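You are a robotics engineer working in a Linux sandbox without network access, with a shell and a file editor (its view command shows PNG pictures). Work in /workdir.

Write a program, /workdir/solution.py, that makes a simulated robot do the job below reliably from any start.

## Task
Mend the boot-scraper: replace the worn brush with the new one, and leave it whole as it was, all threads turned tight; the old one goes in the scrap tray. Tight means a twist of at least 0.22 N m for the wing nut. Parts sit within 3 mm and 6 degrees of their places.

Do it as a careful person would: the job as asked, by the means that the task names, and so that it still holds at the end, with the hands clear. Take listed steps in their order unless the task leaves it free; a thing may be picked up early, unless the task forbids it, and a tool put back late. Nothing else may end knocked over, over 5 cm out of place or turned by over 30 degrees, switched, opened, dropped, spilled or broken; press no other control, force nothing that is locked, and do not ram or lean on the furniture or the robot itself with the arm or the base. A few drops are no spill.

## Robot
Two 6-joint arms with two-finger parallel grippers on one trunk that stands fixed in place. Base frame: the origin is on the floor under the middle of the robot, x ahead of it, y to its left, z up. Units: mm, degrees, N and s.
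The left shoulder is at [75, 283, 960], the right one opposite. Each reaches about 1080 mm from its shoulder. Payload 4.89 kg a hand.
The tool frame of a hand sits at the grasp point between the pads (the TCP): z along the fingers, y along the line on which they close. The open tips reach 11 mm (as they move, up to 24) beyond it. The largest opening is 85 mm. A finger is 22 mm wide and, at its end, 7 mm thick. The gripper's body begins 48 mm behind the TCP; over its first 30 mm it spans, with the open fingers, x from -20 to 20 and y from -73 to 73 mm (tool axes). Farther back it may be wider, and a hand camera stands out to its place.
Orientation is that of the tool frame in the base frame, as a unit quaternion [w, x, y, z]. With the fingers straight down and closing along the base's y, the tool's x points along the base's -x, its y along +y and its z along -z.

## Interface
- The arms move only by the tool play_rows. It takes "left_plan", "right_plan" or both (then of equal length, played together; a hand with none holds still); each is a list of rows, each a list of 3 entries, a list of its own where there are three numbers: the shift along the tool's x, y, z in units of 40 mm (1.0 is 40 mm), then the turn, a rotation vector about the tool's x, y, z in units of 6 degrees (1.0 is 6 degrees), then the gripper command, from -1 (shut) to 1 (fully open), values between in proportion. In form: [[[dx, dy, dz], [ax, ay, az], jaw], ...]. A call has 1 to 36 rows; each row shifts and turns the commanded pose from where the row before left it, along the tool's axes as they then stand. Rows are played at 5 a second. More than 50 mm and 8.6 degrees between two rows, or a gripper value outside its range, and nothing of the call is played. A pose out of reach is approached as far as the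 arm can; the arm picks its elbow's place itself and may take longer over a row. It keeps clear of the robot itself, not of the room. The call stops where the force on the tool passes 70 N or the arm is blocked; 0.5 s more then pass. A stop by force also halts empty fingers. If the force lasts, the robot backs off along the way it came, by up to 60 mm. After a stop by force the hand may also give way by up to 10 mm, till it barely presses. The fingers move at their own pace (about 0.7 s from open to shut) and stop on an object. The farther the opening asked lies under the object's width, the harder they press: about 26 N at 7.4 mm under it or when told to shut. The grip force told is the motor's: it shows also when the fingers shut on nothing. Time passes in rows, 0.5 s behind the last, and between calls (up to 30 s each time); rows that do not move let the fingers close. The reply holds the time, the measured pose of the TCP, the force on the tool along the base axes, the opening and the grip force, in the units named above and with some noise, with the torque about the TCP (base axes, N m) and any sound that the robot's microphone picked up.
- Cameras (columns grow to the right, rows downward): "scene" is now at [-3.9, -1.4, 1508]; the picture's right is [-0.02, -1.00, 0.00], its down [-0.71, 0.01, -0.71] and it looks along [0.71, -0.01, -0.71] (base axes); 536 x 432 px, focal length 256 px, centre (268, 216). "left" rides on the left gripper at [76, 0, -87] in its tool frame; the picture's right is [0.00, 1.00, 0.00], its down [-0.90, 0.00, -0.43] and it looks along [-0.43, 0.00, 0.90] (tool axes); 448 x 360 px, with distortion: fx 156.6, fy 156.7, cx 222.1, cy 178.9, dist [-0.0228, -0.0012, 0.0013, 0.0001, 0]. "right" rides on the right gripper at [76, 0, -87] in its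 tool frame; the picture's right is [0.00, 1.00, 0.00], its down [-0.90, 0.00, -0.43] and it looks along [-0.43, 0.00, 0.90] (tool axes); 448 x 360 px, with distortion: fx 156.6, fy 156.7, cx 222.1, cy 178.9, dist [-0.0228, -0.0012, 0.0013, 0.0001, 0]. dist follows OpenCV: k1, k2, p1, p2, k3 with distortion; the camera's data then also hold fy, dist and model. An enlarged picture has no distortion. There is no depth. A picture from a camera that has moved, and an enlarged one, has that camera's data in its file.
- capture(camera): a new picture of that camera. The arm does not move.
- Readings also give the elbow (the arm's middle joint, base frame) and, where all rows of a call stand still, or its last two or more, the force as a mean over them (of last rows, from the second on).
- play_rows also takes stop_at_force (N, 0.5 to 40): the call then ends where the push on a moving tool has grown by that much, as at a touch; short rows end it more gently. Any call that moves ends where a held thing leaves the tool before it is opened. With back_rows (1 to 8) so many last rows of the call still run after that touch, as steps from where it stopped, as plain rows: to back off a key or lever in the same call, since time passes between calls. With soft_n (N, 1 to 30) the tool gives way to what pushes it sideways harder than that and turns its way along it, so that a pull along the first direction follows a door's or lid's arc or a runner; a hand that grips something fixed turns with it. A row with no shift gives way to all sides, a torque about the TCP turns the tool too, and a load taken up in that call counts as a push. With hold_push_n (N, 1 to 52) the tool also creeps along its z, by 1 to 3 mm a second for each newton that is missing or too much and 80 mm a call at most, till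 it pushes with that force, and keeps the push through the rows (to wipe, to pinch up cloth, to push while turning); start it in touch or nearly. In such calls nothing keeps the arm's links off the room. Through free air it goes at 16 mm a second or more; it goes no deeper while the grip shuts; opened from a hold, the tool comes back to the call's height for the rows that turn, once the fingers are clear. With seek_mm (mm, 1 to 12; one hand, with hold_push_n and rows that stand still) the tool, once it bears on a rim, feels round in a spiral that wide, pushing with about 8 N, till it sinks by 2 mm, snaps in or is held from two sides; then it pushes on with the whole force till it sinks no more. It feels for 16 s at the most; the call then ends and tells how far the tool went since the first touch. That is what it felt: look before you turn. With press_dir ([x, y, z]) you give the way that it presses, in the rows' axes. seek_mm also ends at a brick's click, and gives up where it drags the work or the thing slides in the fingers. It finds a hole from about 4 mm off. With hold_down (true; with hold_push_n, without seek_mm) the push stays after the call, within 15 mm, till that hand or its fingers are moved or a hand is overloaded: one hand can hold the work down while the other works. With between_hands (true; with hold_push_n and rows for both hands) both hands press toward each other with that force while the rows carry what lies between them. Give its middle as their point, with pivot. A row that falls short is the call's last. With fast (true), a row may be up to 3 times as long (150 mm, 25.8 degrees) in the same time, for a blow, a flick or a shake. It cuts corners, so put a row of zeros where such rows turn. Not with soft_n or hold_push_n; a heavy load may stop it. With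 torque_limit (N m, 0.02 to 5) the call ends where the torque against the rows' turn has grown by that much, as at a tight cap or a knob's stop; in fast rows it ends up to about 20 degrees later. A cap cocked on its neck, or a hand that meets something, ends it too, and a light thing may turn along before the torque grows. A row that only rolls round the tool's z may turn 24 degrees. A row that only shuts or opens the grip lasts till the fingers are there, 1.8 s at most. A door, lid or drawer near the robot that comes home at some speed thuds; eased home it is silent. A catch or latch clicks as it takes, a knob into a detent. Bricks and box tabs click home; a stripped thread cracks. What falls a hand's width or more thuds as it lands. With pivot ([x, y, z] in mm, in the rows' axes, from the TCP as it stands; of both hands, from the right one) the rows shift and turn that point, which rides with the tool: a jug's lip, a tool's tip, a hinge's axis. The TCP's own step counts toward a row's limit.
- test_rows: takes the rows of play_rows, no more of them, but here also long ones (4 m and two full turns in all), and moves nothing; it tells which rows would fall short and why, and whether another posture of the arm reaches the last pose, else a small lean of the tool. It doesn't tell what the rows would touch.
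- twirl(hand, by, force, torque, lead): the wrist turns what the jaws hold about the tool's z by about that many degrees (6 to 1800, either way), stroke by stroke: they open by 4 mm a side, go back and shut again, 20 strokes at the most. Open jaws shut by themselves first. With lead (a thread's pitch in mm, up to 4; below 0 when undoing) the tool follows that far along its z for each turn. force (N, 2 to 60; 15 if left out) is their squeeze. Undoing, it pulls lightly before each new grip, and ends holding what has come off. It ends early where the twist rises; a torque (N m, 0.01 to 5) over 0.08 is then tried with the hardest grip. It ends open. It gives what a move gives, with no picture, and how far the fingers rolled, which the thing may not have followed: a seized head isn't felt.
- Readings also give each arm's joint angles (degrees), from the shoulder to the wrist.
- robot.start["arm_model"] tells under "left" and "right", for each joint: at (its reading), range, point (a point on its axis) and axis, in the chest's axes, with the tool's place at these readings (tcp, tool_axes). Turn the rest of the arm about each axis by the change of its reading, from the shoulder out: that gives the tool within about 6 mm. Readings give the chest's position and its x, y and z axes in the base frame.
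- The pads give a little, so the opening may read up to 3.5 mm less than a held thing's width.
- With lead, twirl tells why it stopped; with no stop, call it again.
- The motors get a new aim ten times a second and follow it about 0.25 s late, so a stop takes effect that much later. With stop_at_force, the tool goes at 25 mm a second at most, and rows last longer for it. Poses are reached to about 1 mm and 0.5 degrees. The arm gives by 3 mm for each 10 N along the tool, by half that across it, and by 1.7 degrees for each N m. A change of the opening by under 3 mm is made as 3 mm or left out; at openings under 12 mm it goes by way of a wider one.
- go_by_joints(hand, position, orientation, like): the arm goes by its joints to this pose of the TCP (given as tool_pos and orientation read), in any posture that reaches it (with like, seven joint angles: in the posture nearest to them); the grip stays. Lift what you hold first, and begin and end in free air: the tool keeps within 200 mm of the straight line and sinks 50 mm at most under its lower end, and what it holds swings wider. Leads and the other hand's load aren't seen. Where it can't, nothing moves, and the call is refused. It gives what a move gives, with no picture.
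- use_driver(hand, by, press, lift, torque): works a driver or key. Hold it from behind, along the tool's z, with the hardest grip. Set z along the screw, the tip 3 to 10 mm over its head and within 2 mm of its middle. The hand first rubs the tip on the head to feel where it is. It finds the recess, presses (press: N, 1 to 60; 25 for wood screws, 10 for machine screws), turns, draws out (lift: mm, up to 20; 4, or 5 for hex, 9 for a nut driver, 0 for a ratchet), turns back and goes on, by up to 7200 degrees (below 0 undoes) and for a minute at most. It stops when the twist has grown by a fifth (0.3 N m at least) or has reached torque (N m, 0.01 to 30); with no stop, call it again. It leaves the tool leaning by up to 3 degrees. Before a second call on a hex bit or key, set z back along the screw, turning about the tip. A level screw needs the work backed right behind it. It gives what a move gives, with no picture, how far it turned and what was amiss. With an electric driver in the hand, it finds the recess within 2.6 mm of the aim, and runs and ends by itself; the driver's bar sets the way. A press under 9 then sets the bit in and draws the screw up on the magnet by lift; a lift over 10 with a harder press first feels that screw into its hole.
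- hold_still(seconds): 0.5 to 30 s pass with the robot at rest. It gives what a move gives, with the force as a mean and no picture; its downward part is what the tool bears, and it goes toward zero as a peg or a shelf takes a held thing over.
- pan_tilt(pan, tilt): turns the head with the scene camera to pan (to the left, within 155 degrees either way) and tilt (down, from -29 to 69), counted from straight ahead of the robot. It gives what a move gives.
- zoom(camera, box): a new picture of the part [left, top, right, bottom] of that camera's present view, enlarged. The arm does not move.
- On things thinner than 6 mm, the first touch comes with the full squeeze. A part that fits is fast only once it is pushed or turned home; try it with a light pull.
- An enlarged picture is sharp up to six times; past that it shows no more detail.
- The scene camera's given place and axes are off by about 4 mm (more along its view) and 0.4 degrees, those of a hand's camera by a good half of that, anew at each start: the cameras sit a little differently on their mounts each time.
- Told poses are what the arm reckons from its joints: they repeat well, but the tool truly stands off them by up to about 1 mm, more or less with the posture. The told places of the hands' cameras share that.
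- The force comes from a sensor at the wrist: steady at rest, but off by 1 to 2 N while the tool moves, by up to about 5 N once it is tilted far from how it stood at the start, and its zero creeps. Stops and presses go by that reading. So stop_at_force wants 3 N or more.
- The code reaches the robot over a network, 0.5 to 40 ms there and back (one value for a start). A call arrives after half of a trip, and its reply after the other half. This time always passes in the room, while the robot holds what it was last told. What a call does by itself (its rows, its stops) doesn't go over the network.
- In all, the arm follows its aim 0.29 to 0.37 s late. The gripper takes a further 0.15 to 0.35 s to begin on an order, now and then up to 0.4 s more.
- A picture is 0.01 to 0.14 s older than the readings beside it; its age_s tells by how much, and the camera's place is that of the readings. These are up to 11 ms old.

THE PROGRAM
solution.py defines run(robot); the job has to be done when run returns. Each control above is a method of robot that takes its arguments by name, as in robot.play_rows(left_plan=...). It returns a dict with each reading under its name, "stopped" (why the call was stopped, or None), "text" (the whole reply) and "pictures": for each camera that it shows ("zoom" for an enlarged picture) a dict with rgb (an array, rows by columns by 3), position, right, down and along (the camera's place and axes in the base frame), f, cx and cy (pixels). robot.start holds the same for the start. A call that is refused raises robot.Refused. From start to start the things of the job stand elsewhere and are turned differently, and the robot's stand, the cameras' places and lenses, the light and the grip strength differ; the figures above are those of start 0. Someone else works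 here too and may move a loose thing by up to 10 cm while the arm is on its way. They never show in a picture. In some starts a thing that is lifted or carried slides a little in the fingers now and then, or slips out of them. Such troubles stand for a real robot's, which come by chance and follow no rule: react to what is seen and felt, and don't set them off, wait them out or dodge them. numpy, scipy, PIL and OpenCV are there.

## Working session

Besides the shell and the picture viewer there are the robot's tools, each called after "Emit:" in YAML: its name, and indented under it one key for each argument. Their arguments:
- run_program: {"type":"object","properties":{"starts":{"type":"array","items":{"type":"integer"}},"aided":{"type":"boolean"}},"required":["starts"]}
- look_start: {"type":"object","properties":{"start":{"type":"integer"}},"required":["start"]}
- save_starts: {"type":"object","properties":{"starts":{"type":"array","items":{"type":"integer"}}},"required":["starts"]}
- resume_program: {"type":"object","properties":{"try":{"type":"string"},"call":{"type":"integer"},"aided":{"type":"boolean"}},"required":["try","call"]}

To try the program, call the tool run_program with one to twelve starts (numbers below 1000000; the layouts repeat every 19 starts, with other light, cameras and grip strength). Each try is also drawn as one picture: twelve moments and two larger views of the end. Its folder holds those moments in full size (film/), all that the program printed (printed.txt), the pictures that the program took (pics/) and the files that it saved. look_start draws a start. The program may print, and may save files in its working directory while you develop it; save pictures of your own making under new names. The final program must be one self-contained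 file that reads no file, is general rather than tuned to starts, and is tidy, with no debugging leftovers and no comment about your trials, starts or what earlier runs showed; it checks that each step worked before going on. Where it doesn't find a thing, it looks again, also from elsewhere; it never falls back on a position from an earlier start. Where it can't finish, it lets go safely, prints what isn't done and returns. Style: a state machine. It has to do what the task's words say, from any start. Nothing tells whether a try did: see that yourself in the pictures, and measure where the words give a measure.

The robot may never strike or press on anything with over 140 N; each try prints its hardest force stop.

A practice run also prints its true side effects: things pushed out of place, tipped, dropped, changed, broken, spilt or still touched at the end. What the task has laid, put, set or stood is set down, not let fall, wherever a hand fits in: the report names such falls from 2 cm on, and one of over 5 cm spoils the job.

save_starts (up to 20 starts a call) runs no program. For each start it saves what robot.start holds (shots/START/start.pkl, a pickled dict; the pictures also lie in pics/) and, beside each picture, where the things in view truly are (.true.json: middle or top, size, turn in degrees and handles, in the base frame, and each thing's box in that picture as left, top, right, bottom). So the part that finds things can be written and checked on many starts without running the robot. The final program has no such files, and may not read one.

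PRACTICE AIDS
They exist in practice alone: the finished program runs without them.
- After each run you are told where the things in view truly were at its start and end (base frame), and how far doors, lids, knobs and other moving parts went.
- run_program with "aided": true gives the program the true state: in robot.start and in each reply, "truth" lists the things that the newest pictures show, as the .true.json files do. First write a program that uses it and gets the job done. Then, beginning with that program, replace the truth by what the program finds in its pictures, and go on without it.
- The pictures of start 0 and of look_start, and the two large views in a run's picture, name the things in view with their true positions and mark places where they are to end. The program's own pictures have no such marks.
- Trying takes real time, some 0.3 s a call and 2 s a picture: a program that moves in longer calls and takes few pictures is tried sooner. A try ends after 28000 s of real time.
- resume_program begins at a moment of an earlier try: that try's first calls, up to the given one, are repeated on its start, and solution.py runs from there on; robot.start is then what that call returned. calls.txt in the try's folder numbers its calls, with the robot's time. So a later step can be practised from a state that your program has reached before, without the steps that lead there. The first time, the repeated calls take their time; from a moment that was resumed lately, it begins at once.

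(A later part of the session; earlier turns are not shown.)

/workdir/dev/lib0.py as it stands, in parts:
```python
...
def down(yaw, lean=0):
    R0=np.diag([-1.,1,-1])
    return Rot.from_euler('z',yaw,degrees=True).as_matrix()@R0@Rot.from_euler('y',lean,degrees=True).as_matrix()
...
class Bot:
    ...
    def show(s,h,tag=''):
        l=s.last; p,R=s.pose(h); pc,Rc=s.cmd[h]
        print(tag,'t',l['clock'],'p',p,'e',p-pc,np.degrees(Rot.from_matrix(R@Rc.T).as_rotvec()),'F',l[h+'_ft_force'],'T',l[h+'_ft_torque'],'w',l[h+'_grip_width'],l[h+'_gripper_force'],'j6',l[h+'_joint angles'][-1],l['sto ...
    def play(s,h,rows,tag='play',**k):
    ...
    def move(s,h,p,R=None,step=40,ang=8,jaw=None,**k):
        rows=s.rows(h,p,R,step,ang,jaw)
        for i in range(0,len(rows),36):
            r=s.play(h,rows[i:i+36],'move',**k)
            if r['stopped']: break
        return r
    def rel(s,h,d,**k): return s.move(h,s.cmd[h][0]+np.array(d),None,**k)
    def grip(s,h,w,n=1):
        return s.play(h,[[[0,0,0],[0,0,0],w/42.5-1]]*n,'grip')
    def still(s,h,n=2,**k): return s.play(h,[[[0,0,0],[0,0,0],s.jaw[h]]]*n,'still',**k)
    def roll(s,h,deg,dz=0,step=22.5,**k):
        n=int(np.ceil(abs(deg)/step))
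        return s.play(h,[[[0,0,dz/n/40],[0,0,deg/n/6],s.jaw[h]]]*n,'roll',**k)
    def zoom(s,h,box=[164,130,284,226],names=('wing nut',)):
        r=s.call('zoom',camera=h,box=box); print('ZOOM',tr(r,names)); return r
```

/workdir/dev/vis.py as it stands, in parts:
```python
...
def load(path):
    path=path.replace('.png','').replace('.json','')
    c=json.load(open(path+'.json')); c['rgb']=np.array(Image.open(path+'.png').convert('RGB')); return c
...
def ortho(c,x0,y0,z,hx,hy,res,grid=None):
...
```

```bash
cd /workdir; cat runs/005_start0/printed.txt | cut -c1-230
```

```text
move t 2.4 p [785.1 205.2 929.1] e [ 0.1  0.2 -0.9] [-0.    0.11 -0.11] F [-1.0, -1.1, 0.3] T [0.17, -0.14, -0.01] w 55.2 0.0 j6 6.2 None [] 1.8
still t 3.4 p [785.  205.2 929.3] e [ 0.   0.2 -0.7] [ 0.    0.   -0.11] F [-0.1, -1.5, 0.0] T [0.22, -0.02, -0.02] w 55.2 0.1 j6 6.2 None [] 0.7
still t 4.4 p [785.  205.2 929.3] e [ 0.   0.2 -0.7] [ 0.    0.   -0.11] F [-0.6, -1.8, 0.1] T [0.26, -0.08, -0.01] w 55.2 0.0 j6 6.2 None [] 0.8
roll t 5.9 p [785.2 205.2 929.8] e [ 0.2  0.2 -0.2] [-0.    0.16 -0.16] F [-0.3, -0.6, 0.5] T [0.07, -0.03, -0.01] w 55.2 0.1 j6 -83.9 None [] 1.1
still t 6.9 p [785.2 205.2 929.9] e [ 0.2  0.2 -0.1] [-0.    0.16 -0.  ] F [0.0, -0.3, 0.4] T [0.04, -0.01, -0.02] w 55.2 0.0 j6 -83.7 None [] 0.9
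roll t 9.1 p [785.2 205.2 929.9] e [ 0.2  0.2 -0.1] [0.08 0.08 0.  ] F [-0.6, -1.1, 0.2] T [0.16, -0.07, -0.01] w 55.2 0.1 j6 96.3 None [] 1.7
still t 10.1 p [785.2 205.2 929.9] e [ 0.2  0.2 -0.1] [0.08 0.08 0.  ] F [-0.5, -1.1, 0.3] T [0.15, -0.06, -0.02] w 55.2 0.0 j6 96.3 None [] 0.7
roll t 11.6 p [785.1 205.1 929.8] e [ 0.1  0.1 -0.2] [ 0.   -0.11 -0.34] F [0.0, -0.8, 0.6] T [0.11, 0.01, 0.02] w 55.2 0.0 j6 6.1 None [] 1.4
still t 12.6 p [785.1 205.1 929.7] e [ 0.1  0.1 -0.3] [ 0.   -0.11 -0.11] F [-0.1, -0.6, 0.8] T [0.1, 0.0, 0.01] w 55.2 0.0 j6 6.2 None [] 0.8
move t 14.0 p [785.4 204.9 866.1] e [ 0.4 -0.1  0.1] [ 0.   -0.11 -0.11] F [-0.3, -1.6, 1.0] T [0.23, -0.04, 0.02] w 55.2 0.2 j6 6.2 None [] 1.0
still t 15.0 p [785.4 205.  866.2] e [0.4 0.  0.2] [ 0.   -0.11 -0.11] F [0.1, -1.4, 0.9] T [0.21, 0.03, 0.02] w 55.2 0.1 j6 6.2 None [] 0.7
move t 15.8 p [785.4 205.  866.2] e [0.1 0.  0.2] [ 0.   -0.11 -0.11] F [-0.2, -1.2, 1.0] T [0.18, -0.01, 0.02] w 55.2 0.1 j6 6.2 None [] 0.6
move t 16.7 p [785.4 205.  866.2] e [-0.2  0.   0.2] [ 0.   -0.11 -0.11] F [0.0, -1.1, 0.7] T [0.17, 0.02, 0.01] w 55.2 0.1 j6 6.2 None [] 0.6
move t 17.5 p [786.4 204.9 866. ] e [ 0.5 -0.1  0. ] [ 0.   -0.11 -0.11] F [-0.2, -1.4, 1.0] T [0.19, -0.02, 0.01] w 55.2 0.1 j6 6.2 None [] 0.7
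move t 18.3 p [785.4 205.1 866.4] e [-0.2  0.1  0.4] [ 0.   -0.11 -0.11] F [-0.2, -1.1, 0.4] T [0.16, -0.02, 0.01] w 55.2 0.1 j6 6.2 None [] 0.6
move t 19.1 p [785.4 205.  866.3] e [0.1 0.  0.3] [ 0.   -0.11 -0.11] F [0.0, -0.7, 0.4] T [0.11, 0.0, 0.01] w 55.2 0.1 j6 6.2 None [] 0.6
move t 19.9 p [785.4 205.1 866.2] e [0.4 0.1 0.2] [ 0.   -0.11 -0.11] F [0.2, -0.9, 0.6] T [0.11, 0.03, 0.01] w 55.2 0.1 j6 6.2 None [] 0.6
move t 20.8 p [785.4 205.1 866.2] e [ 0.4 -0.2  0.2] [ 0.   -0.11 -0.11] F [-0.1, -1.1, 0.4] T [0.16, 0.0, 0.01] w 55.2 0.1 j6 6.2 None [] 0.6
move t 21.6 p [785.6 206.  866.2] e [0.6 0.4 0.2] [ 0.   -0.11 -0.11] F [0.2, -1.4, 0.2] T [0.2, 0.03, 0.02] w 55.2 0.1 j6 6.1 None [] 0.6
move t 22.4 p [785.5 205.9 866.2] e [0.5 0.6 0.2] [ 0.   -0.11 -0.11] F [0.1, -1.2, 0.1] T [0.18, 0.01, 0.02] w 55.2 0.2 j6 6.1 None [] 0.6
move t 23.2 p [785.5 205.  866.3] e [0.5 0.  0.3] [ 0.   -0.11 -0.11] F [0.6, -0.8, 0.3] T [0.11, 0.09, -0.01] w 55.2 0.0 j6 6.2 None [] 0.8
grip t 24.6 p [785.5 204.9 866.3] e [ 0.5 -0.1  0.3] [ 0.   -0.11 -0.11] F [0.2, -0.5, 1.1] T [0.11, 0.08, 0.03] w 39.7 21.6 j6 6.2 None [] 2.2
roll t 26.2 p [785.1 205.3 866.6] e [0.1 0.3 0.3] [ 0.08 -0.08  0.  ] F [-0.6, -0.9, 0.3] T [0.14, -0.04, -0.04] w 39.7 21.5 j6 96.3 None [] 3.4
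still t 27.2 p [785.1 205.3 866.6] e [0.1 0.3 0.3] [ 0.08 -0.08  0.08] F [-0.3, -0.9, 0.2] T [0.13, -0.03, 0.0] w 39.7 21.4 j6 96.4 None [] 2.0
grip t 28.6 p [785.1 205.3 866.7] e [0.1 0.3 0.4] [ 0.08 -0.08  0.08] F [-0.1, -1.0, 0.1] T [0.13, -0.02, 0.0] w 51.5 0.0 j6 96.4 None [] 1.7
roll t 30.8 p [785.1 205.1 866.6] e [0.1 0.1 0.3] [-0.24  0.08 -0.  ] F [0.4, -0.8, 0.2] T [0.12, 0.07, -0.01] w 51.5 0.0 j6 -83.7 None [] 1.8
grip t 32.3 p [785.  205.1 866.7] e [0.  0.1 0.4] [-0.24  0.08  0.16] F [0.4, -1.1, 0.4] T [0.14, 0.1, -0.01] w 39.7 23.0 j6 -83.7 None [] 2.0
still t 33.3 p [785.  205.1 866.7] e [0.  0.1 0.4] [-0.24  0.08  0.16] F [0.4, -1.3, 0.6] T [0.17, 0.1, -0.01] w 39.7 22.2 j6 -83.7 None [] 1.8
roll t 35.5 p [784.9 204.7 867.5] e [-0.1  -0.3   0.58] [ 0.24 -0.08  0.16] F [0.4, -4.3, 0.3] T [0.18, 0.04, -0.04] w 39.7 23.1 j6 96.6 None [] 4.8
move t 36.3 p [784.9 204.7 867.5] e [-0.1  -0.3  -1.42] [ 0.24 -0.08  0.32] F [1.4, -4.1, -3.5] T [0.14, 0.0, -0.04] w 39.7 23.2 j6 96.7 None [] 2.0
still t 37.4 p [784.9 204.7 867.5] e [-0.1  -0.3  -1.42] [ 0.24 -0.08  0.32] F [1.5, -4.2, -3.8] T [0.15, 0.01, -0.03] w 39.7 23.2 j6 96.7 None [] 1.9
ZOOM [('wing nut', [785.0, 205.0, 852.0], -180.0, 0), ('wing nut', [785.0, -5.0, 851.0], -90.0, 0)]
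move t 38.2 p [784.9 204.7 867.5] e [-0.1  -0.3   0.58] [ 0.24 -0.08  0.32] F [0.7, -3.7, 0.5] T [0.11, 0.08, -0.04] w 39.7 22.8 j6 96.7 None [] 1.5
grip t 39.4 p [784.9 205.2 867.5] e [-0.1   0.2   0.58] [ 0.24 -0.08 -0.16] F [-0.1, -1.1, 0.2] T [0.15, -0.02, -0.01] w 52.8 0.0 j6 96.2 None [] 1.4
roll t 41.6 p [785.2 205.2 867.4] e [0.2  0.2  0.48] [-0.08  0.08 -0.32] F [0.0, -1.4, -0.2] T [0.18, 0.0, 0.0] w 52.8 0.1 j6 -84.1 None [] 1.6
grip t 43.0 p [785.1 205.1 867.6] e [0.1  0.1  0.68] [-0.08  0.08  0.16] F [-0.1, -1.6, -0.2] T [0.23, 0.04, -0.01] w 39.7 22.7 j6 -83.5 None [] 2.1
still t 44.1 p [785.1 205.1 867.6] e [0.1  0.1  0.68] [-0.08  0.08  0.16] F [0.0, -1.8, -0.3] T [0.26, 0.06, -0.02] w 39.7 22.6 j6 -83.5 None [] 1.9
roll t 46.3 p [784.9 204.5 868.3] e [-0.1  -0.5   0.75] [ 0.08 -0.08  0.16] F [0.2, -4.3, 0.1] T [0.2, -0.05, -0.05] w 39.7 22.8 j6 96.5 None [] 4.6
move t 47.1 p [784.9 204.5 868.3] e [-0.1  -0.5  -1.25] [ 0.08 -0.08  0.16] F [1.2, -4.4, -3.8] T [0.18, -0.04, -0.05] w 39.7 23.4 j6 96.5 None [] 1.6
still t 48.1 p [784.9 204.5 868.3] e [-0.1  -0.5  -1.25] [ 0.08 -0.08  0.16] F [0.9, -4.3, -4.0] T [0.17, -0.08, -0.04] w 39.7 23.0 j6 96.5 None [] 2.0
ZOOM [('wing nut', [785.0, 205.0, 852.0], 0.0, 0), ('wing nut', [785.0, -5.0, 851.0], -90.0, 0)]
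move t 49.0 p [784.9 204.6 868.3] e [-0.1  -0.4   0.75] [-0.08 -0.08  0.16] F [0.0, -4.3, -0.2] T [0.2, -0.03, -0.04] w 40.0 23.7 j6 96.5 None [] 1.6
grip t 50.2 p [785.1 205.5 868.3] e [0.1  0.5  0.75] [-0.08 -0.08  0.16] F [0.5, -1.4, -0.1] T [0.22, 0.07, -0.01] w 52.8 0.0 j6 96.5 None [] 1.6
roll t 52.4 p [785.1 205.5 867.9] e [0.1  0.5  0.35] [-0.16  0.32 -0.32] F [0.0, -1.7, -0.2] T [0.23, -0.01, -0.01] w 52.8 0.0 j6 -84.1 None [] 1.7
grip t 53.8 p [785.  205.4 868.1] e [0.   0.4  0.55] [-0.08 -0.24 -0.32] F [0.8, -1.2, 0.9] T [0.17, 0.03, -0.02] w 40.0 23.4 j6 -84.0 None [] 2.4
still t 54.9 p [785.  205.4 868.1] e [0.   0.4  0.55] [-0.08 -0.24 -0.32] F [0.8, -1.6, 0.8] T [0.2, 0.02, -0.02] w 40.0 22.7 j6 -84.0 None [] 2.1
roll t 57.1 p [784.9 204.2 868.7] e [-0.1  -0.8   0.53] [-0.08  0.24 -0.16] F [1.1, -3.6, 0.2] T [0.1, 0.02, -0.05] w 40.0 23.5 j6 96.3 None [] 5.2
move t 57.9 p [784.9 204.3 868.7] e [-0.1  -0.7  -1.47] [-0.08  0.24  0.08] F [0.9, -3.6, -3.3] T [0.09, -0.1, -0.04] w 40.0 23.0 j6 96.4 None [] 1.7
still t 58.9 p [784.9 204.3 868.7] e [-0.1  -0.7  -1.47] [-0.16  0.16  0.08] F [1.0, -3.7, -2.9] T [0.1, -0.09, -0.04] w 40.0 22.8 j6 96.4 None [] 2.0
ZOOM [('wing nut', [785.0, 205.0, 853.0], -179.0, 0), ('wing nut', [785.0, -5.0, 851.0], -90.0, 0)]
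move t 59.7 p [784.9 204.3 868.7] e [-0.1  -0.7   0.53] [-0.16  0.16  0.08] F [0.1, -3.4, 0.6] T [0.09, -0.06, -0.03] w 40.0 23.3 j6 96.4 None [] 1.8
grip t 61.0 p [784.9 205.4 868.7] e [-0.1   0.4   0.53] [-0.16  0.16  0.16] F [-0.6, -1.3, 0.0] T [0.19, -0.09, 0.0] w 52.8 0.2 j6 96.4 None [] 1.6
roll t 63.2 p [784.9 205.4 868.9] e [-0.1   0.4   0.73] [ 0.16  0.   -0.  ] F [-0.3, -0.8, -0.1] T [0.1, -0.05, 0.0] w 52.8 0.0 j6 -83.7 None [] 1.7
grip t 64.4 p [784.8 205.4 869. ] e [-0.2   0.4   0.83] [ 0.16  0.   -0.08] F [-0.4, -0.6, 0.3] T [0.09, -0.01, -0.01] w 40.0 23.6 j6 -83.7 None [] 1.9
still t 65.4 p [784.8 205.4 869. ] e [-0.2   0.4   0.83] [ 0.16  0.   -0.08] F [-0.5, -0.7, 0.5] T [0.09, -0.01, -0.02] w 40.0 23.0 j6 -83.7 None [] 2.0
roll t 67.6 p [785.  204.3 869.6] e [ 0.  -0.7  0.8] [-0.16  0.    0.16] F [0.7, -4.7, 0.5] T [0.19, 0.03, -0.03] w 40.0 22.9 j6 96.5 None [] 5.4
move t 68.5 p [785.  204.3 869.7] e [ 0.  -0.7 -1.1] [-0.16  0.    0.16] F [1.2, -4.8, -3.5] T [0.22, 0.0, -0.02] w 40.0 23.1 j6 96.5 None [] 1.8
still t 69.5 p [785.  204.3 869.7] e [ 0.  -0.7 -1.1] [-0.16  0.    0.16] F [1.4, -4.5, -3.8] T [0.2, 0.02, -0.02] w 40.0 23.0 j6 96.5 None [] 2.2
ZOOM [('wing nut', [785.0, 205.0, 854.0], 1.0, 0), ('wing nut', [785.0, -5.0, 851.0], -90.0, 0)]
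move t 70.3 p [785.  204.3 869.6] e [ 0.  -0.7  0.8] [-0.16  0.    0.16] F [0.6, -4.6, 0.3] T [0.24, 0.08, -0.01] w 40.0 23.3 j6 96.5 None [] 1.8
grip t 71.7 p [785.  205.4 869.8] e [0.  0.4 1. ] [-0.16  0.    0.16] F [0.1, -1.2, 0.5] T [0.16, 0.01, 0.01] w 51.5 0.1 j6 96.4 None [] 2.2
roll t 74.0 p [784.9 205.4 869.8] e [-0.1  0.4  1. ] [ 0.08  0.24 -0.16] F [-0.5, -1.7, 1.0] T [0.23, -0.08, 0.0] w 51.5 0.1 j6 -83.8 None [] 1.9
grip t 75.2 p [785.  205.4 870. ] e [0.  0.4 1.2] [ 0.08  0.24 -0.16] F [0.8, -1.5, 1.1] T [0.21, 0.0, -0.02] w 40.0 22.9 j6 -83.9 None [] 2.2
still t 76.2 p [785.  205.4 870. ] e [0.  0.4 1.2] [ 0.08  0.24 -0.16] F [0.7, -1.4, 1.5] T [0.2, -0.04, -0.03] w 40.0 23.2 j6 -83.9 None [] 2.3
roll t 78.4 p [784.9 204.3 870.6] e [-0.1  -0.7   1.18] [-0.32 -0.16 -0.  ] F [-1.0, -3.4, 0.2] T [0.1, -0.09, -0.02] w 40.0 22.9 j6 96.3 None [] 5.8
move t 79.2 p [784.9 204.3 870.6] e [-0.1  -0.7  -0.82] [-0.24 -0.08  0.08] F [-0.2, -3.7, -3.4] T [0.06, -0.16, -0.03] w 40.0 23.0 j6 96.4 None [] 1.9
still t 80.3 p [784.9 204.3 870.6] e [-0.1  -0.7  -0.82] [-0.24 -0.08  0.08] F [0.0, -4.1, -3.2] T [0.1, -0.11, -0.02] w 40.0 23.3 j6 96.4 None [] 2.5
ZOOM [('wing nut', [785.0, 205.0, 854.0], -179.0, 0), ('wing nut', [785.0, -5.0, 851.0], -90.0, 0)]
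move t 81.1 p [784.9 204.3 870.6] e [-0.1  -0.7   1.18] [-0.24 -0.08  0.08] F [-1.0, -3.6, 0.2] T [0.06, -0.09, -0.01] w 40.0 23.2 j6 96.4 None [] 2.2
grip t 82.1 p [785.2 205.3 870.5] e [0.2  0.3  1.08] [-0.24 -0.08  0.16] F [-0.1, -1.3, 0.3] T [0.19, -0.02, 0.0] w 51.5 0.1 j6 96.4 None [] 1.5
roll t 84.3 p [785.  205.2 870.6] e [0.   0.2  1.18] [-0.16  0.32 -0.16] F [0.0, -1.2, -0.2] T [0.16, 0.0, 0.01] w 51.5 0.0 j6 -84.0 None [] 1.9
grip t 85.6 p [785.1 205.2 870.9] e [0.1  0.2  1.48] [-0.24 -0.24 -0.16] F [0.5, -1.0, 0.7] T [0.11, -0.03, -0.02] w 40.0 23.5 j6 -84.0 None [] 2.3
still t 86.6 p [785.1 205.2 870.9] e [0.1  0.2  1.48] [-0.24 -0.24 -0.16] F [0.8, -1.3, 1.0] T [0.15, -0.03, -0.01] w 40.0 23.2 j6 -83.9 None [] 2.2
roll t 88.8 p [785.  204.5 871.7] e [ 0.   -0.5   1.65] [-0.08  0.24  0.16] F [1.1, -3.8, 0.9] T [0.13, -0.01, -0.03] w 40.0 23.6 j6 96.5 None [] 5.6
move t 89.6 p [785.  204.5 871.7] e [ 0.   -0.5  -0.35] [-0.08  0.24  0.16] F [1.0, -3.7, -1.3] T [0.11, -0.08, -0.03] w 40.0 23.2 j6 96.5 None [] 1.9
still t 90.7 p [785.  204.5 871.7] e [ 0.   -0.5  -0.35] [-0.08  0.24  0.32] F [1.3, -3.7, -1.3] T [0.09, -0.02, -0.02] w 40.0 23.6 j6 96.5 None [] 2.7
ZOOM [('wing nut', [785.0, 205.0, 855.0], 2.0, 0), ('wing nut', [785.0, -5.0, 851.0], -90.0, 0)]
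move t 92.1 p [783.6 203.7 879.4] e [ -1.4   -1.3  -12.65] [-0.24  0.73  0.16] F [-0.3, -7.4, -27.8] T [0.13, -0.04, -0.01] w 40.0 23.7 j6 96.5 None [] 3.4
ZOOM [('wing nut', [783.0, 204.0, 860.0], 2.0, 1), ('wing nut', [785.0, -6.0, 852.0], -90.0, 1)]
```

```bash
cd /workdir; python3 -c "
import sys; sys.path.insert(0,'dev')
from vis import *
import pickle
ims=[]
for s in range(19):
    c=pickle.load(open(f'shots/{s}/start.pkl','rb'))['pictures']['scene']
    im=ortho(c,850,0,740,400,750,3.5,100); cv2.putText(im,str(s),(200,220),0,.8,(255,255,255),2); ims.append(im)
ims.append(ims[0]*0)
Image.fromarray(np.vstack([np.hstack(ims[i:i+4]) for i in range(0,20,4)])).save('pics/m.png')
"
```

```text
(no output)
```

View /workdir/pics/m.png

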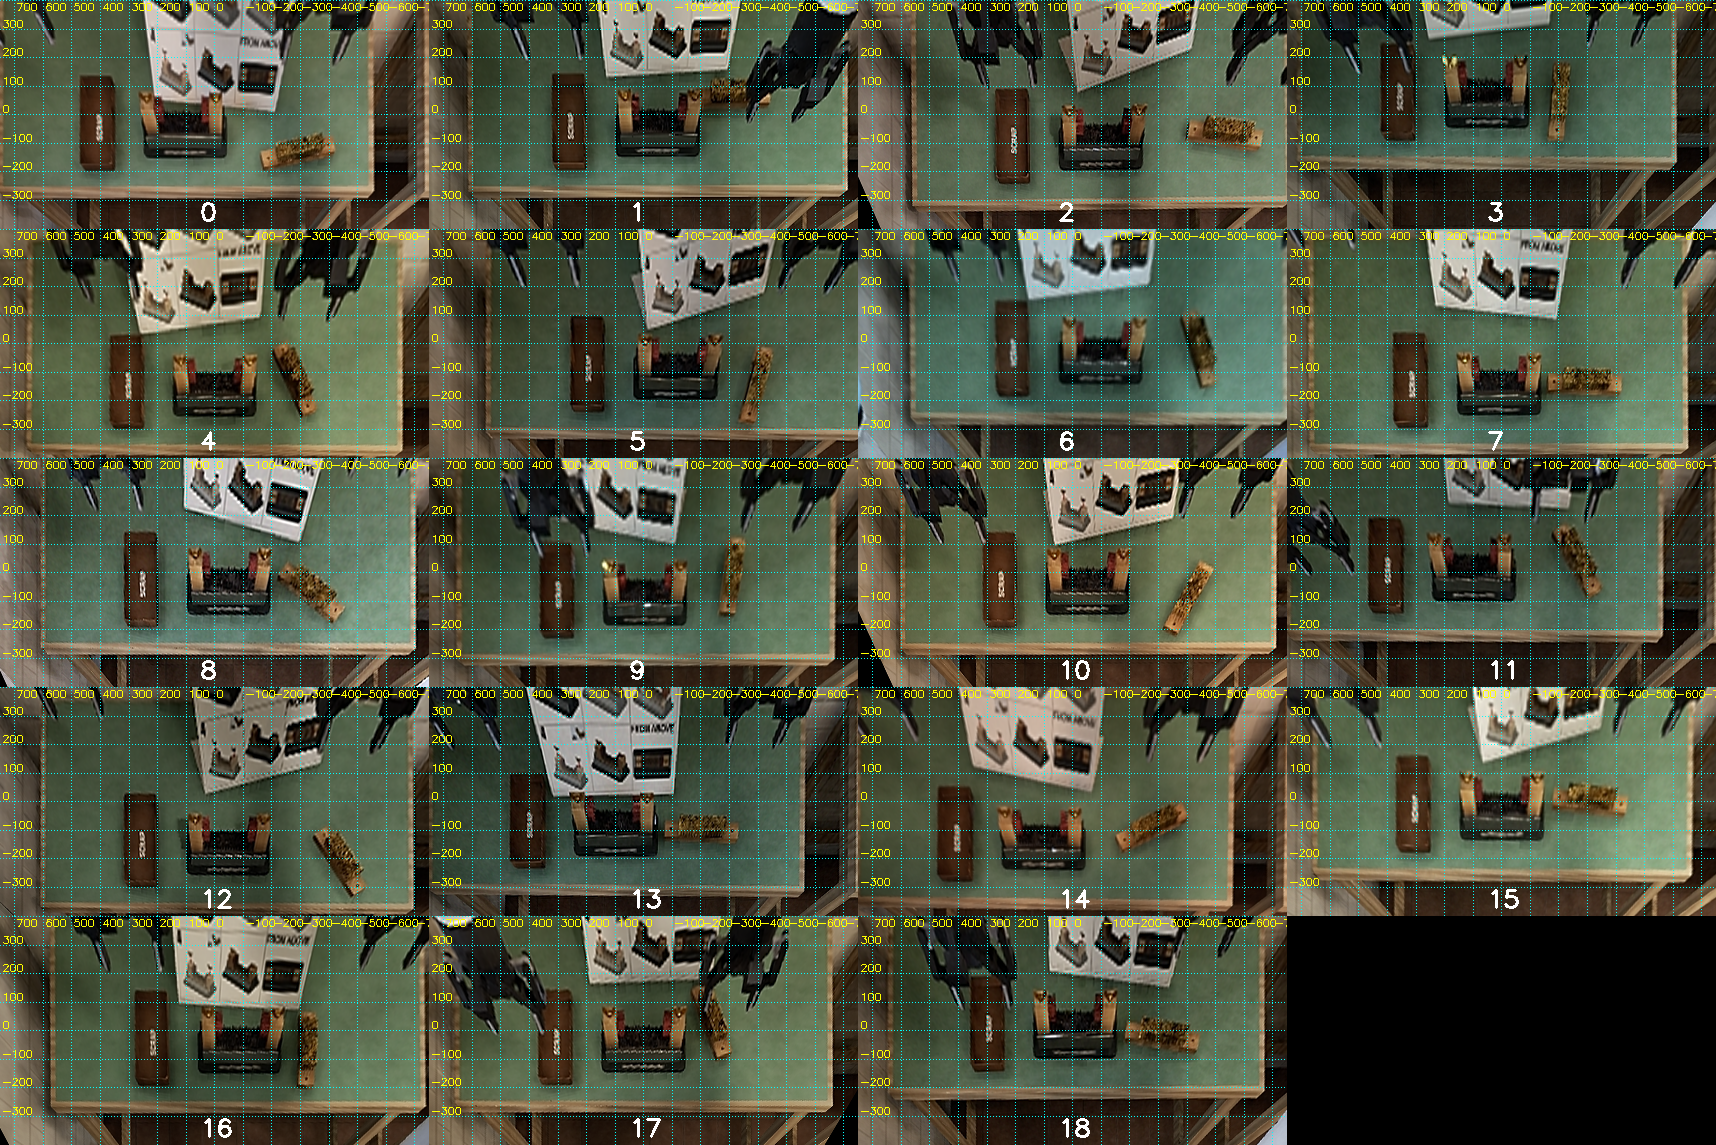

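```bash
cd /workdir; cat >> dev/lib0.py <<'E'
Z=[0,0,0]
def J(w): return w/42.5-1
def rollrows(deg,dz,w,step=22.5):
    n=int(np.ceil(abs(deg)/step-1e-9)); return [[[0,0,dz/n/40],[0,0,deg/n/6],J(w)]]*n
def zrow(dz,w): return [[[0,0,dz/40],Z,J(w)]]
E
cat dev/lib0.py > solution.py; cat >> solution.py <<'E'
def run(robot):
    b=Bot(robot); h='left'
    b.move(h,[785,205,930],down(0),jaw=55)
    b.move(h,[785,205,866],down(0),step=20)
    b.grip(h,25)
    for i in range(5): b.roll(h,-2)
    b.play(h,rollrows(-80,-.3,25)+zrow(-3,25)+zrow(0,25))
    for i in range(14):
        r=b.play(h,zrow(3,25)+zrow(0,50)+rollrows(180,0,50)+zrow(0,25)+rollrows(-180,-.55,25)+zrow(-3,25)+zrow(0,25))
        if r[h+'_ft_force'][2]>-2: break
    b.zoom(h)
    b.rel(h,[0,0,20],step=5,stop_at_force=5)
    b.zoom(h)
    b.still(h)
E
```

```text
(no output)
```

Emit:
run_program:
  starts: [0]
  aided: true

```text
start 0: the program ran to its end; ended at 74 s after 23 calls; force stops 0; side effects: boots nut0 is still touched; picture: runs/006_start0/film.png
truly, at the start (base frame, mm): new brush middle [709.0, -288.0, 761.0], turned 103.0 degrees; side brush middle [785.0, 193.0, 805.0], turned -90.0 degrees; side brush middle [785.0, 7.0, 805.0], turned 90.0 degrees; wing nut middle [785.0, 205.0, 851.0], turned -90.0 degrees; wing nut middle [785.0, -5.0, 851.0], turned -90.0 degrees; worn brush middle [785.0, 100.0, 773.0], turned -90.0 degrees; boots scrap top [805.0, 400.0, 744.0], turned 0.0 degrees; scrap tray middle [805.0, 400.0, 755.0], turned 0.0 degrees
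truly, at the end (base frame, mm): new brush middle [709.0, -288.0, 761.0], turned 103.0 degrees; side brush middle [785.0, 194.0, 805.0], turned -90.0 degrees; side brush middle [785.0, 7.0, 805.0], turned 90.0 degrees; wing nut middle [785.0, 205.0, 880.0], turned 2.0 degrees; wing nut middle [785.0, -5.0, 851.0], turned -90.0 degrees; worn brush middle [785.0, 100.0, 773.0], turned -90.0 degrees; boots scrap top [805.0, 400.0, 744.0], turned 0.0 degrees; boot-scraper base middle [773.0, 100.0, 793.0], turned -90.0 degrees; scrap tray middle [805.0, 400.0, 755.0], turned 0.0 degrees; leaflet middle [981.0, -13.0, 873.0], turned -96.0 degrees
 -0.01 -0.04] F [0.5, -2.0, 0.4] T [0.42, 0.08, -0.04] w 39.7 26.2 j6 12.3 None [] 2.0
roll t 8.5 p [785.4 204.9 866.3] e [ 0.4 -0.1  0.3] [-0.11 -0.01  0.15] F [-0.4, -1.6, 0.4] T [-0.05, -0.08, -0.03] w 39.7 26.6 j6 14.4 None [] 2.3
roll t 9.3 p [785.4 204.9 866.3] e [ 0.4 -0.1  0.3] [-0.11 -0.01 -0.24] F [0.3, -2.6, 0.1] T [0.23, -0.05, -0.06] w 39.7 26.2 j6 16.1 None [] 2.1
play t 11.2 p [785.1 205.1 866.6] e [ 0.1  0.1 -2.7] [ 0.16 -0.   -0.16] F [0.0, -1.4, -7.3] T [0.19, -0.02, 0.03] w 39.7 25.9 j6 96.2 None [] 4.8
play t 17.4 p [785.1 204.8 866.9] e [ 0.1  -0.2  -2.95] [0.   0.16 0.16] F [0.7, -1.4, -7.2] T [0.15, 0.01, 0.0] w 39.7 25.5 j6 96.4 None [] 10.6
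play t 23.6 p [785.1 204.7 868. ] e [ 0.1 -0.3 -2.4] [ 0.08 -0.24  0.16] F [0.1, -1.6, -7.4] T [0.18, -0.06, 0.0] w 39.7 25.7 j6 96.5 None [] 10.1
play t 29.8 p [785.1 204.4 868.8] e [ 0.1  -0.6  -2.15] [-0.08 -0.24  0.08] F [1.2, -3.9, -5.8] T [0.14, -0.08, -0.03] w 39.7 26.1 j6 96.4 None [] 10.9
play t 35.9 p [785.1 204.2 869.1] e [ 0.1 -0.8 -2.4] [-0.16 -0.16  0.32] F [1.5, -4.4, -4.0] T [0.17, -0.04, -0.03] w 40.0 25.9 j6 96.7 None [] 9.8
play t 41.9 p [785.1 204.3 870.4] e [ 0.1  -0.7  -1.65] [-0.08 -0.24  0.  ] F [1.5, -4.5, -5.8] T [0.16, -0.02, -0.03] w 40.0 25.8 j6 96.4 None [] 10.0
play t 47.7 p [785.  204.3 871.3] e [ 0.  -0.7 -1.3] [-0.08  0.08  0.32] F [1.5, -4.3, -6.0] T [0.15, -0.13, -0.04] w 40.0 26.2 j6 96.7 None [] 9.3
play t 53.7 p [785.  204.3 872.3] e [ 0.   -0.7  -0.85] [-0.24 -0.08  0.  ] F [1.2, -4.1, -5.9] T [0.16, -0.04, -0.05] w 40.0 26.3 j6 96.3 None [] 9.4
play t 59.9 p [784.9 204.4 872.9] e [-0.1 -0.6 -0.8] [-0.16  0.    0.  ] F [1.6, -4.2, -5.9] T [0.16, -0.07, -0.04] w 40.0 25.5 j6 96.4 None [] 9.7
play t 66.0 p [785.  204.4 874.1] e [ 0.   -0.6  -0.15] [-0.   -0.16  0.16] F [0.8, -4.4, -5.8] T [0.07, -0.07, -0.03] w 40.0 26.3 j6 96.5 None [] 10.1
play t 72.0 p [785.  205.  876.7] e [0.  0.  1.9] [ 0.    0.   -0.16] F [-0.2, -0.9, 0.2] T [0.11, -0.03, 0.0] w 40.0 25.9 j6 96.2 None [] 9.2
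ZOOM [('wing nut', [785.0, 206.0, 860.0], 2.0, 0), ('wing nut', [785.0, -5.0, 851.0], -90.0, 0)]
move t 73.4 p [785.  204.8 897.5] e [ 0.  -0.2  2.7] [ 0.    0.   -0.16] F [0.0, -1.0, -0.1] T [0.13, 0.01, 0.0] w 40.0 25.8 j6 96.1 None [] 2.1
ZOOM [('wing nut', [785.0, 206.0, 881.0], 2.0, 0), ('wing nut', [785.0, -5.0, 851.0], -90.0, 0)]
still t 74.5 p [785.  204.8 897.3] e [ 0.  -0.2  2.5] [ 0.    0.   -0.16] F [0.2, -1.0, -0.1] T [0.13, 0.03, 0.0] w 40.0 26.1 j6 96.1 None [] 1.3
```

```bash
cd /workdir; head -8 runs/006_start0/printed.txt | cut -c1-200; cat dev/lib0.py > solution.py; cat >> solution.py <<'E'
def run(robot):
    b=Bot(robot); h='left'; b.jaw[h]=J(25)
    for dx in (3,2,1.5,1,0):
        b.move(h,[785+dx,204.8,880],down(-90))
        b.rel(h,[0,0,-12],step=1,stop_at_force=3); b.still(h)
        b.zoom(h)
    b.move(h,[785,204.8,880],down(-90))
    b.rel(h,[0,0,-12],step=1,stop_at_force=3); b.still(h)
    b.play(h,rollrows(180,0.6,25),hold_push_n=4)
    b.play(h,zrow(-3,25)+zrow(0,25)*2)
    b.zoom(h)
    b.play(h,zrow(3,25)+zrow(0,25)*2)
E
```

```text
move t 2.4 p [785.1 205.2 929.1] e [ 0.1  0.2 -0.9] [-0.    0.11 -0.11] F [-1.0, -1.1, 0.3] T [0.17, -0.14, -0.01] w 55.2 0.0 j6 6.2 None [] 2.0
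move t 3.8 p [785.3 205.1 866.3] e [0.3 0.1 0.3] [ 0.    0.   -0.11] F [0.2, -1.4, 0.7] T [0.2, 0.04, -0.01] w 55.2 0.1 j6 6.2 None [] 1.1
grip t 5.2 p [785.4 204.9 866.4] e [ 0.4 -0.1  0.4] [-0.11 -0.   -0.11] F [0.2, -1.6, 1.4] T [-0.08, 0.02, 0.05] w 39.7 25.7 j6 6.2 None [] 2.7
roll t 6.1 p [785.4 204.9 866.3] e [ 0.4 -0.1  0.3] [-0.11 -0.   -0.05] F [-0.4, 0.0, 1.0] T [0.27, -0.04, -0.01] w 39.7 26.0 j6 8.2 None [] 2.6
roll t 6.9 p [785.4 204.9 866.3] e [ 0.4 -0.1  0.3] [-0.11 -0.   -0.1 ] F [-0.9, 0.5, 0.8] T [-0.07, -0.08, 0.01] w 39.7 26.0 j6 10.2 None [] 2.2
roll t 7.7 p [785.4 204.9 866.3] e [ 0.4 -0.1  0.3] [-0.11 -0.01 -0.04] F [0.5, -2.0, 0.4] T [0.42, 0.08, -0.04] w 39.7 26.2 j6 12.3 None [] 2.0
roll t 8.5 p [785.4 204.9 866.3] e [ 0.4 -0.1  0.3] [-0.11 -0.01  0.15] F [-0.4, -1.6, 0.4] T [-0.05, -0.08, -0.03] w 39.7 26.6 j6 14.4 None [] 2.3
roll t 9.3 p [785.4 204.9 866.3] e [ 0.4 -0.1  0.3] [-0.11 -0.01 -0.24] F [0.3, -2.6, 0.1] T [0.23, -0.05, -0.06] w 39.7 26.2 j6 16.1 None [] 2.1
```

Emit:
resume_program:
  try: "006_start0"
  call: 23
  aided: true

```text
start 0: the program ran to its end; ended at 106 s after 27 calls; force stops 0; side effects: boots nut0 is still touched; picture: runs/007_start0/film.png
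truly, at the start (base frame, mm): new brush middle [709.0, -288.0, 761.0], turned 103.0 degrees; side brush middle [785.0, 193.0, 805.0], turned -90.0 degrees; side brush middle [785.0, 7.0, 805.0], turned 90.0 degrees; wing nut middle [785.0, 205.0, 851.0], turned -90.0 degrees; wing nut middle [785.0, -5.0, 851.0], turned -90.0 degrees; worn brush middle [785.0, 100.0, 773.0], turned -90.0 degrees; boots scrap top [805.0, 400.0, 744.0], turned 0.0 degrees; scrap tray middle [805.0, 400.0, 755.0], turned 0.0 degrees
truly, at the end (base frame, mm): new brush middle [709.0, -288.0, 761.0], turned 103.0 degrees; side brush middle [785.0, 194.0, 805.0], turned -90.0 degrees; side brush middle [785.0, 7.0, 805.0], turned 90.0 degrees; wing nut middle [785.0, 205.0, 857.0], turned 90.0 degrees; wing nut middle [785.0, -5.0, 851.0], turned -90.0 degrees; worn brush middle [785.0, 100.0, 773.0], turned -90.0 degrees; boots scrap top [805.0, 400.0, 744.0], turned 0.0 degrees; boot-scraper base middle [772.0, 100.0, 793.0], turned -90.0 degrees; scrap tray middle [805.0, 400.0, 755.0], turned 0.0 degrees; leaflet middle [981.0, -13.0, 873.0], turned -96.0 degrees
 204.9 874.9] e [0. 0. 0.] [0.16 0.   0.  ] F [-0.2, 1.7, 0.8] T [0.19, 0.0, -0.01] w 40.0 25.2 j6 -83.7 None [] 2.1
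ZOOM [('wing nut', [786.0, 205.0, 857.0], -178.0, 0), ('wing nut', [785.0, -5.0, 851.0], -90.0, 0)]
move t 95.7 p [784.2 204.1 880.4] e [-0.8 -0.7  0.4] [0.24 0.08 0.08] F [-0.2, -1.2, -0.7] T [0.16, -0.01, -0.01] w 40.0 25.7 j6 -83.4 None [] 1.9
move t 97.5 p [784.8 204.8 875. ] e [-0.2  0.   7. ] [0.32 0.32 0.08] F [0.3, -0.2, -0.2] T [0.16, 0.09, -0.01] w 40.0 25.3 j6 -83.5 stopped in row 7 (left hand): the force on the tool changed by as much as was asked; the commanded pose now lies on the row's line, as far along as the tool got ["stopped in row 7 (left hand): the force on the tool changed by as much as was asked; the commanded pose now lies on the row's line, as far along as the tool got"] 3.4
still t 98.5 p [784.8 204.8 875. ] e [0. 0. 0.] [0. 0. 0.] F [-0.3, -0.1, -0.4] T [0.15, 0.07, -0.02] w 40.0 26.0 j6 -83.5 None [] 2.4
ZOOM [('wing nut', [785.0, 205.0, 857.0], -178.0, 0), ('wing nut', [785.0, -5.0, 851.0], -90.0, 0)]
move t 99.3 p [784.3 203.5 880.8] e [-0.7 -1.3  0.8] [-0.16 -0.32  0.16] F [-0.1, -1.1, 0.2] T [0.16, -0.01, -0.01] w 40.0 25.9 j6 -83.5 None [] 2.1
move t 101.2 p [784.6 204.7 875.5] e [-0.4 -0.1  7.5] [-0.16 -0.16  0.16] F [-0.2, -0.6, 0.2] T [0.16, 0.02, 0.02] w 40.0 25.5 j6 -83.6 stopped in row 7 (left hand): the force on the tool changed by as much as was asked; the commanded pose now lies on the row's line, as far along as the tool got ["stopped in row 7 (left hand): the force on the tool changed by as much as was asked; the commanded pose now lies on the row's line, as far along as the tool got"] 3.9
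still t 102.2 p [784.6 204.7 875.5] e [0. 0. 0.] [0. 0. 0.] F [0.2, -0.3, 0.4] T [0.09, 0.06, 0.01] w 40.0 25.2 j6 -83.6 None [] 2.5
play t 104.0 p [784.3 205.  875.1] e [-0.3  0.3  0.2] [-0.09  0.52 87.89] F [-3.8, 1.9, 5.0] T [0.19, 0.05, 0.04] w 40.0 26.0 j6 -175.8 None ['left hand out of reach, approached as far as the arm can: row 5 (row 5: joint 6 at its end (1 is at the shoulder); short by 0.0 mm and 21.0 degrees)'] 4.6
play t 105.2 p [784.3 205.  875.2] e [-0.01 -0.01 -2.9 ] [-0.01 -0.34  0.  ] F [-2.9, 2.1, -0.8] T [0.18, 0.01, 0.02] w 40.0 25.3 j6 -175.7 None [] 3.5
ZOOM [('wing nut', [785.0, 205.0, 857.0], 90.0, 0), ('wing nut', [785.0, -5.0, 851.0], -90.0, 0)]
play t 106.4 p [784.3 205.  875.1] e [0. 0. 0.] [-0.   -0.23  0.  ] F [-4.2, 2.1, 3.4] T [0.16, 0.06, 0.02] w 40.0 25.9 j6 -175.7 None [] 2.9
```

```bash
cd /workdir; cat $(ls -d runs/* | tail -1)/printed.txt | cut -c1-260
```

```text
move t 79.7 p [787.8 204.7 880.9] e [-0.2 -0.1  0.9] [0.08 0.08 0.08] F [-0.1, -1.0, -0.5] T [0.13, 0.0, 0.01] w 40.0 25.9 j6 -83.6 None [] 6.9
move t 82.1 p [787.6 204.6 874.8] e [-0.4 -0.2  6.8] [0.08 0.08 0.16] F [0.7, -0.7, 0.6] T [0.07, 0.09, 0.0] w 40.0 26.1 j6 -83.5 stopped in row 9 (left hand): the force on the tool changed by as much as was asked; the commanded pose now lies on the row's line
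still t 83.1 p [787.6 204.6 874.8] e [0. 0. 0.] [0. 0. 0.] F [0.3, -0.9, 0.4] T [0.1, 0.07, 0.01] w 40.0 26.5 j6 -83.5 None [] 2.1
ZOOM [('wing nut', [788.0, 205.0, 858.0], -178.0, 0), ('wing nut', [785.0, -5.0, 851.0], -90.0, 0)]
move t 84.0 p [787.7 204.7 879.8] e [ 0.7 -0.1 -0.2] [0.08 0.08 0.16] F [-0.2, -1.3, -0.5] T [0.2, -0.04, -0.02] w 40.0 25.4 j6 -83.5 None [] 1.4
move t 86.0 p [787.5 204.5 874.8] e [ 0.5 -0.3  6.8] [0.08 0.08 0.16] F [0.1, -1.4, 1.4] T [0.2, 0.03, 0.0] w 40.0 25.6 j6 -83.5 stopped in row 8 (left hand): the force on the tool changed by as much as was asked; the commanded pose now lies on the row's line,
still t 87.0 p [787.5 204.5 874.8] e [0. 0. 0.] [0. 0. 0.] F [0.0, -1.5, 0.9] T [0.21, 0.03, 0.0] w 40.0 25.5 j6 -83.5 None [] 2.1
ZOOM [('wing nut', [788.0, 205.0, 858.0], -178.0, 0), ('wing nut', [785.0, -5.0, 851.0], -90.0, 0)]
move t 88.0 p [786.6 205.8 879.8] e [ 0.1  1.  -0.2] [ 0.08  0.08 -0.32] F [-0.3, -0.8, -0.4] T [0.12, -0.04, 0.01] w 40.0 25.3 j6 -84.0 None [] 1.9
move t 90.0 p [786.4 205.8 875.1] e [-0.1  1.   7.1] [ 0.08  0.08 -0.32] F [0.1, -1.4, 1.1] T [0.18, 0.03, 0.0] w 40.0 26.1 j6 -84.0 stopped in row 7 (left hand): the force on the tool changed by as much as was asked; the commanded pose now lies on the row's l
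still t 91.0 p [786.5 205.9 875.1] e [0.1 0.1 0. ] [0. 0. 0.] F [0.3, -1.8, 0.4] T [0.25, 0.06, 0.01] w 40.0 25.5 j6 -84.0 None [] 2.0
ZOOM [('wing nut', [786.0, 206.0, 858.0], -178.0, 3), ('wing nut', [785.0, -5.0, 851.0], -90.0, 0)]
move t 91.8 p [786.2 204.7 879.8] e [ 0.2 -0.1 -0.2] [-0.32 -0.32  0.16] F [-0.3, -1.3, -0.2] T [0.17, -0.05, 0.01] w 40.0 25.7 j6 -83.7 None [] 1.6
move t 93.8 p [786.3 204.9 874.9] e [0.3 0.1 6.9] [-0.32 -0.32  0.16] F [0.1, -1.3, 0.8] T [0.19, 0.04, 0.0] w 40.0 25.6 j6 -83.7 stopped in row 8 (left hand): the force on the tool changed by as much as was asked; the commanded pose now lies on the row's line
still t 94.8 p [786.3 204.9 874.9] e [0. 0. 0.] [0.16 0.   0.  ] F [-0.2, 1.7, 0.8] T [0.19, 0.0, -0.01] w 40.0 25.2 j6 -83.7 None [] 2.1
ZOOM [('wing nut', [786.0, 205.0, 857.0], -178.0, 0), ('wing nut', [785.0, -5.0, 851.0], -90.0, 0)]
move t 95.7 p [784.2 204.1 880.4] e [-0.8 -0.7  0.4] [0.24 0.08 0.08] F [-0.2, -1.2, -0.7] T [0.16, -0.01, -0.01] w 40.0 25.7 j6 -83.4 None [] 1.9
move t 97.5 p [784.8 204.8 875. ] e [-0.2  0.   7. ] [0.32 0.32 0.08] F [0.3, -0.2, -0.2] T [0.16, 0.09, -0.01] w 40.0 25.3 j6 -83.5 stopped in row 7 (left hand): the force on the tool changed by as much as was asked; the commanded pose now lies on the row's l
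still t 98.5 p [784.8 204.8 875. ] e [0. 0. 0.] [0. 0. 0.] F [-0.3, -0.1, -0.4] T [0.15, 0.07, -0.02] w 40.0 26.0 j6 -83.5 None [] 2.4
ZOOM [('wing nut', [785.0, 205.0, 857.0], -178.0, 0), ('wing nut', [785.0, -5.0, 851.0], -90.0, 0)]
move t 99.3 p [784.3 203.5 880.8] e [-0.7 -1.3  0.8] [-0.16 -0.32  0.16] F [-0.1, -1.1, 0.2] T [0.16, -0.01, -0.01] w 40.0 25.9 j6 -83.5 None [] 2.1
move t 101.2 p [784.6 204.7 875.5] e [-0.4 -0.1  7.5] [-0.16 -0.16  0.16] F [-0.2, -0.6, 0.2] T [0.16, 0.02, 0.02] w 40.0 25.5 j6 -83.6 stopped in row 7 (left hand): the force on the tool changed by as much as was asked; the commanded pose now lies on the row'
still t 102.2 p [784.6 204.7 875.5] e [0. 0. 0.] [0. 0. 0.] F [0.2, -0.3, 0.4] T [0.09, 0.06, 0.01] w 40.0 25.2 j6 -83.6 None [] 2.5
play t 104.0 p [784.3 205.  875.1] e [-0.3  0.3  0.2] [-0.09  0.52 87.89] F [-3.8, 1.9, 5.0] T [0.19, 0.05, 0.04] w 40.0 26.0 j6 -175.8 None ['left hand out of reach, approached as far as the arm can: row 5 (row 5: joint 6 at its end (1 is at the shoulder); sh
play t 105.2 p [784.3 205.  875.2] e [-0.01 -0.01 -2.9 ] [-0.01 -0.34  0.  ] F [-2.9, 2.1, -0.8] T [0.18, 0.01, 0.02] w 40.0 25.3 j6 -175.7 None [] 3.5
ZOOM [('wing nut', [785.0, 205.0, 857.0], 90.0, 0), ('wing nut', [785.0, -5.0, 851.0], -90.0, 0)]
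play t 106.4 p [784.3 205.  875.1] e [0. 0. 0.] [-0.   -0.23  0.  ] F [-4.2, 2.1, 3.4] T [0.16, 0.06, 0.02] w 40.0 25.9 j6 -175.7 None [] 2.9
```

```bash
cd /workdir; sed -i "s/l\['stopped'\],txt(l)/(l['stopped'] or '')[:70],[t[:110] for t in txt(l) if not t.startswith('stopped')]/" dev/lib0.py; cat dev/lib0.py > solution.py; cat >> solution.py <<'E'
def run(robot):
    b=Bot(robot); h='left'; b.jaw[h]=J(25)
    for dx,dy in ((0,0),(1,0),(1.7,0),(2.5,0),(0,1.7),(0,-2.5),(3.5,0)):
        print('=====',dx,dy)
        b.move(h,[785+dx,204.8+dy,880],down(90))
        b.rel(h,[0,0,-12],step=1,stop_at_force=3)
        b.play(h,rollrows(180,0.6,25),hold_push_n=4)
        b.play(h,zrow(-5,25)+zrow(0,25)*2)
        b.zoom(h)
        b.play(h,zrow(2,25)+rollrows(-225,-1,25))
        b.rel(h,[0,0,8],step=2,stop_at_force=8)
        b.zoom(h)
E
```

```text
(no output)
```

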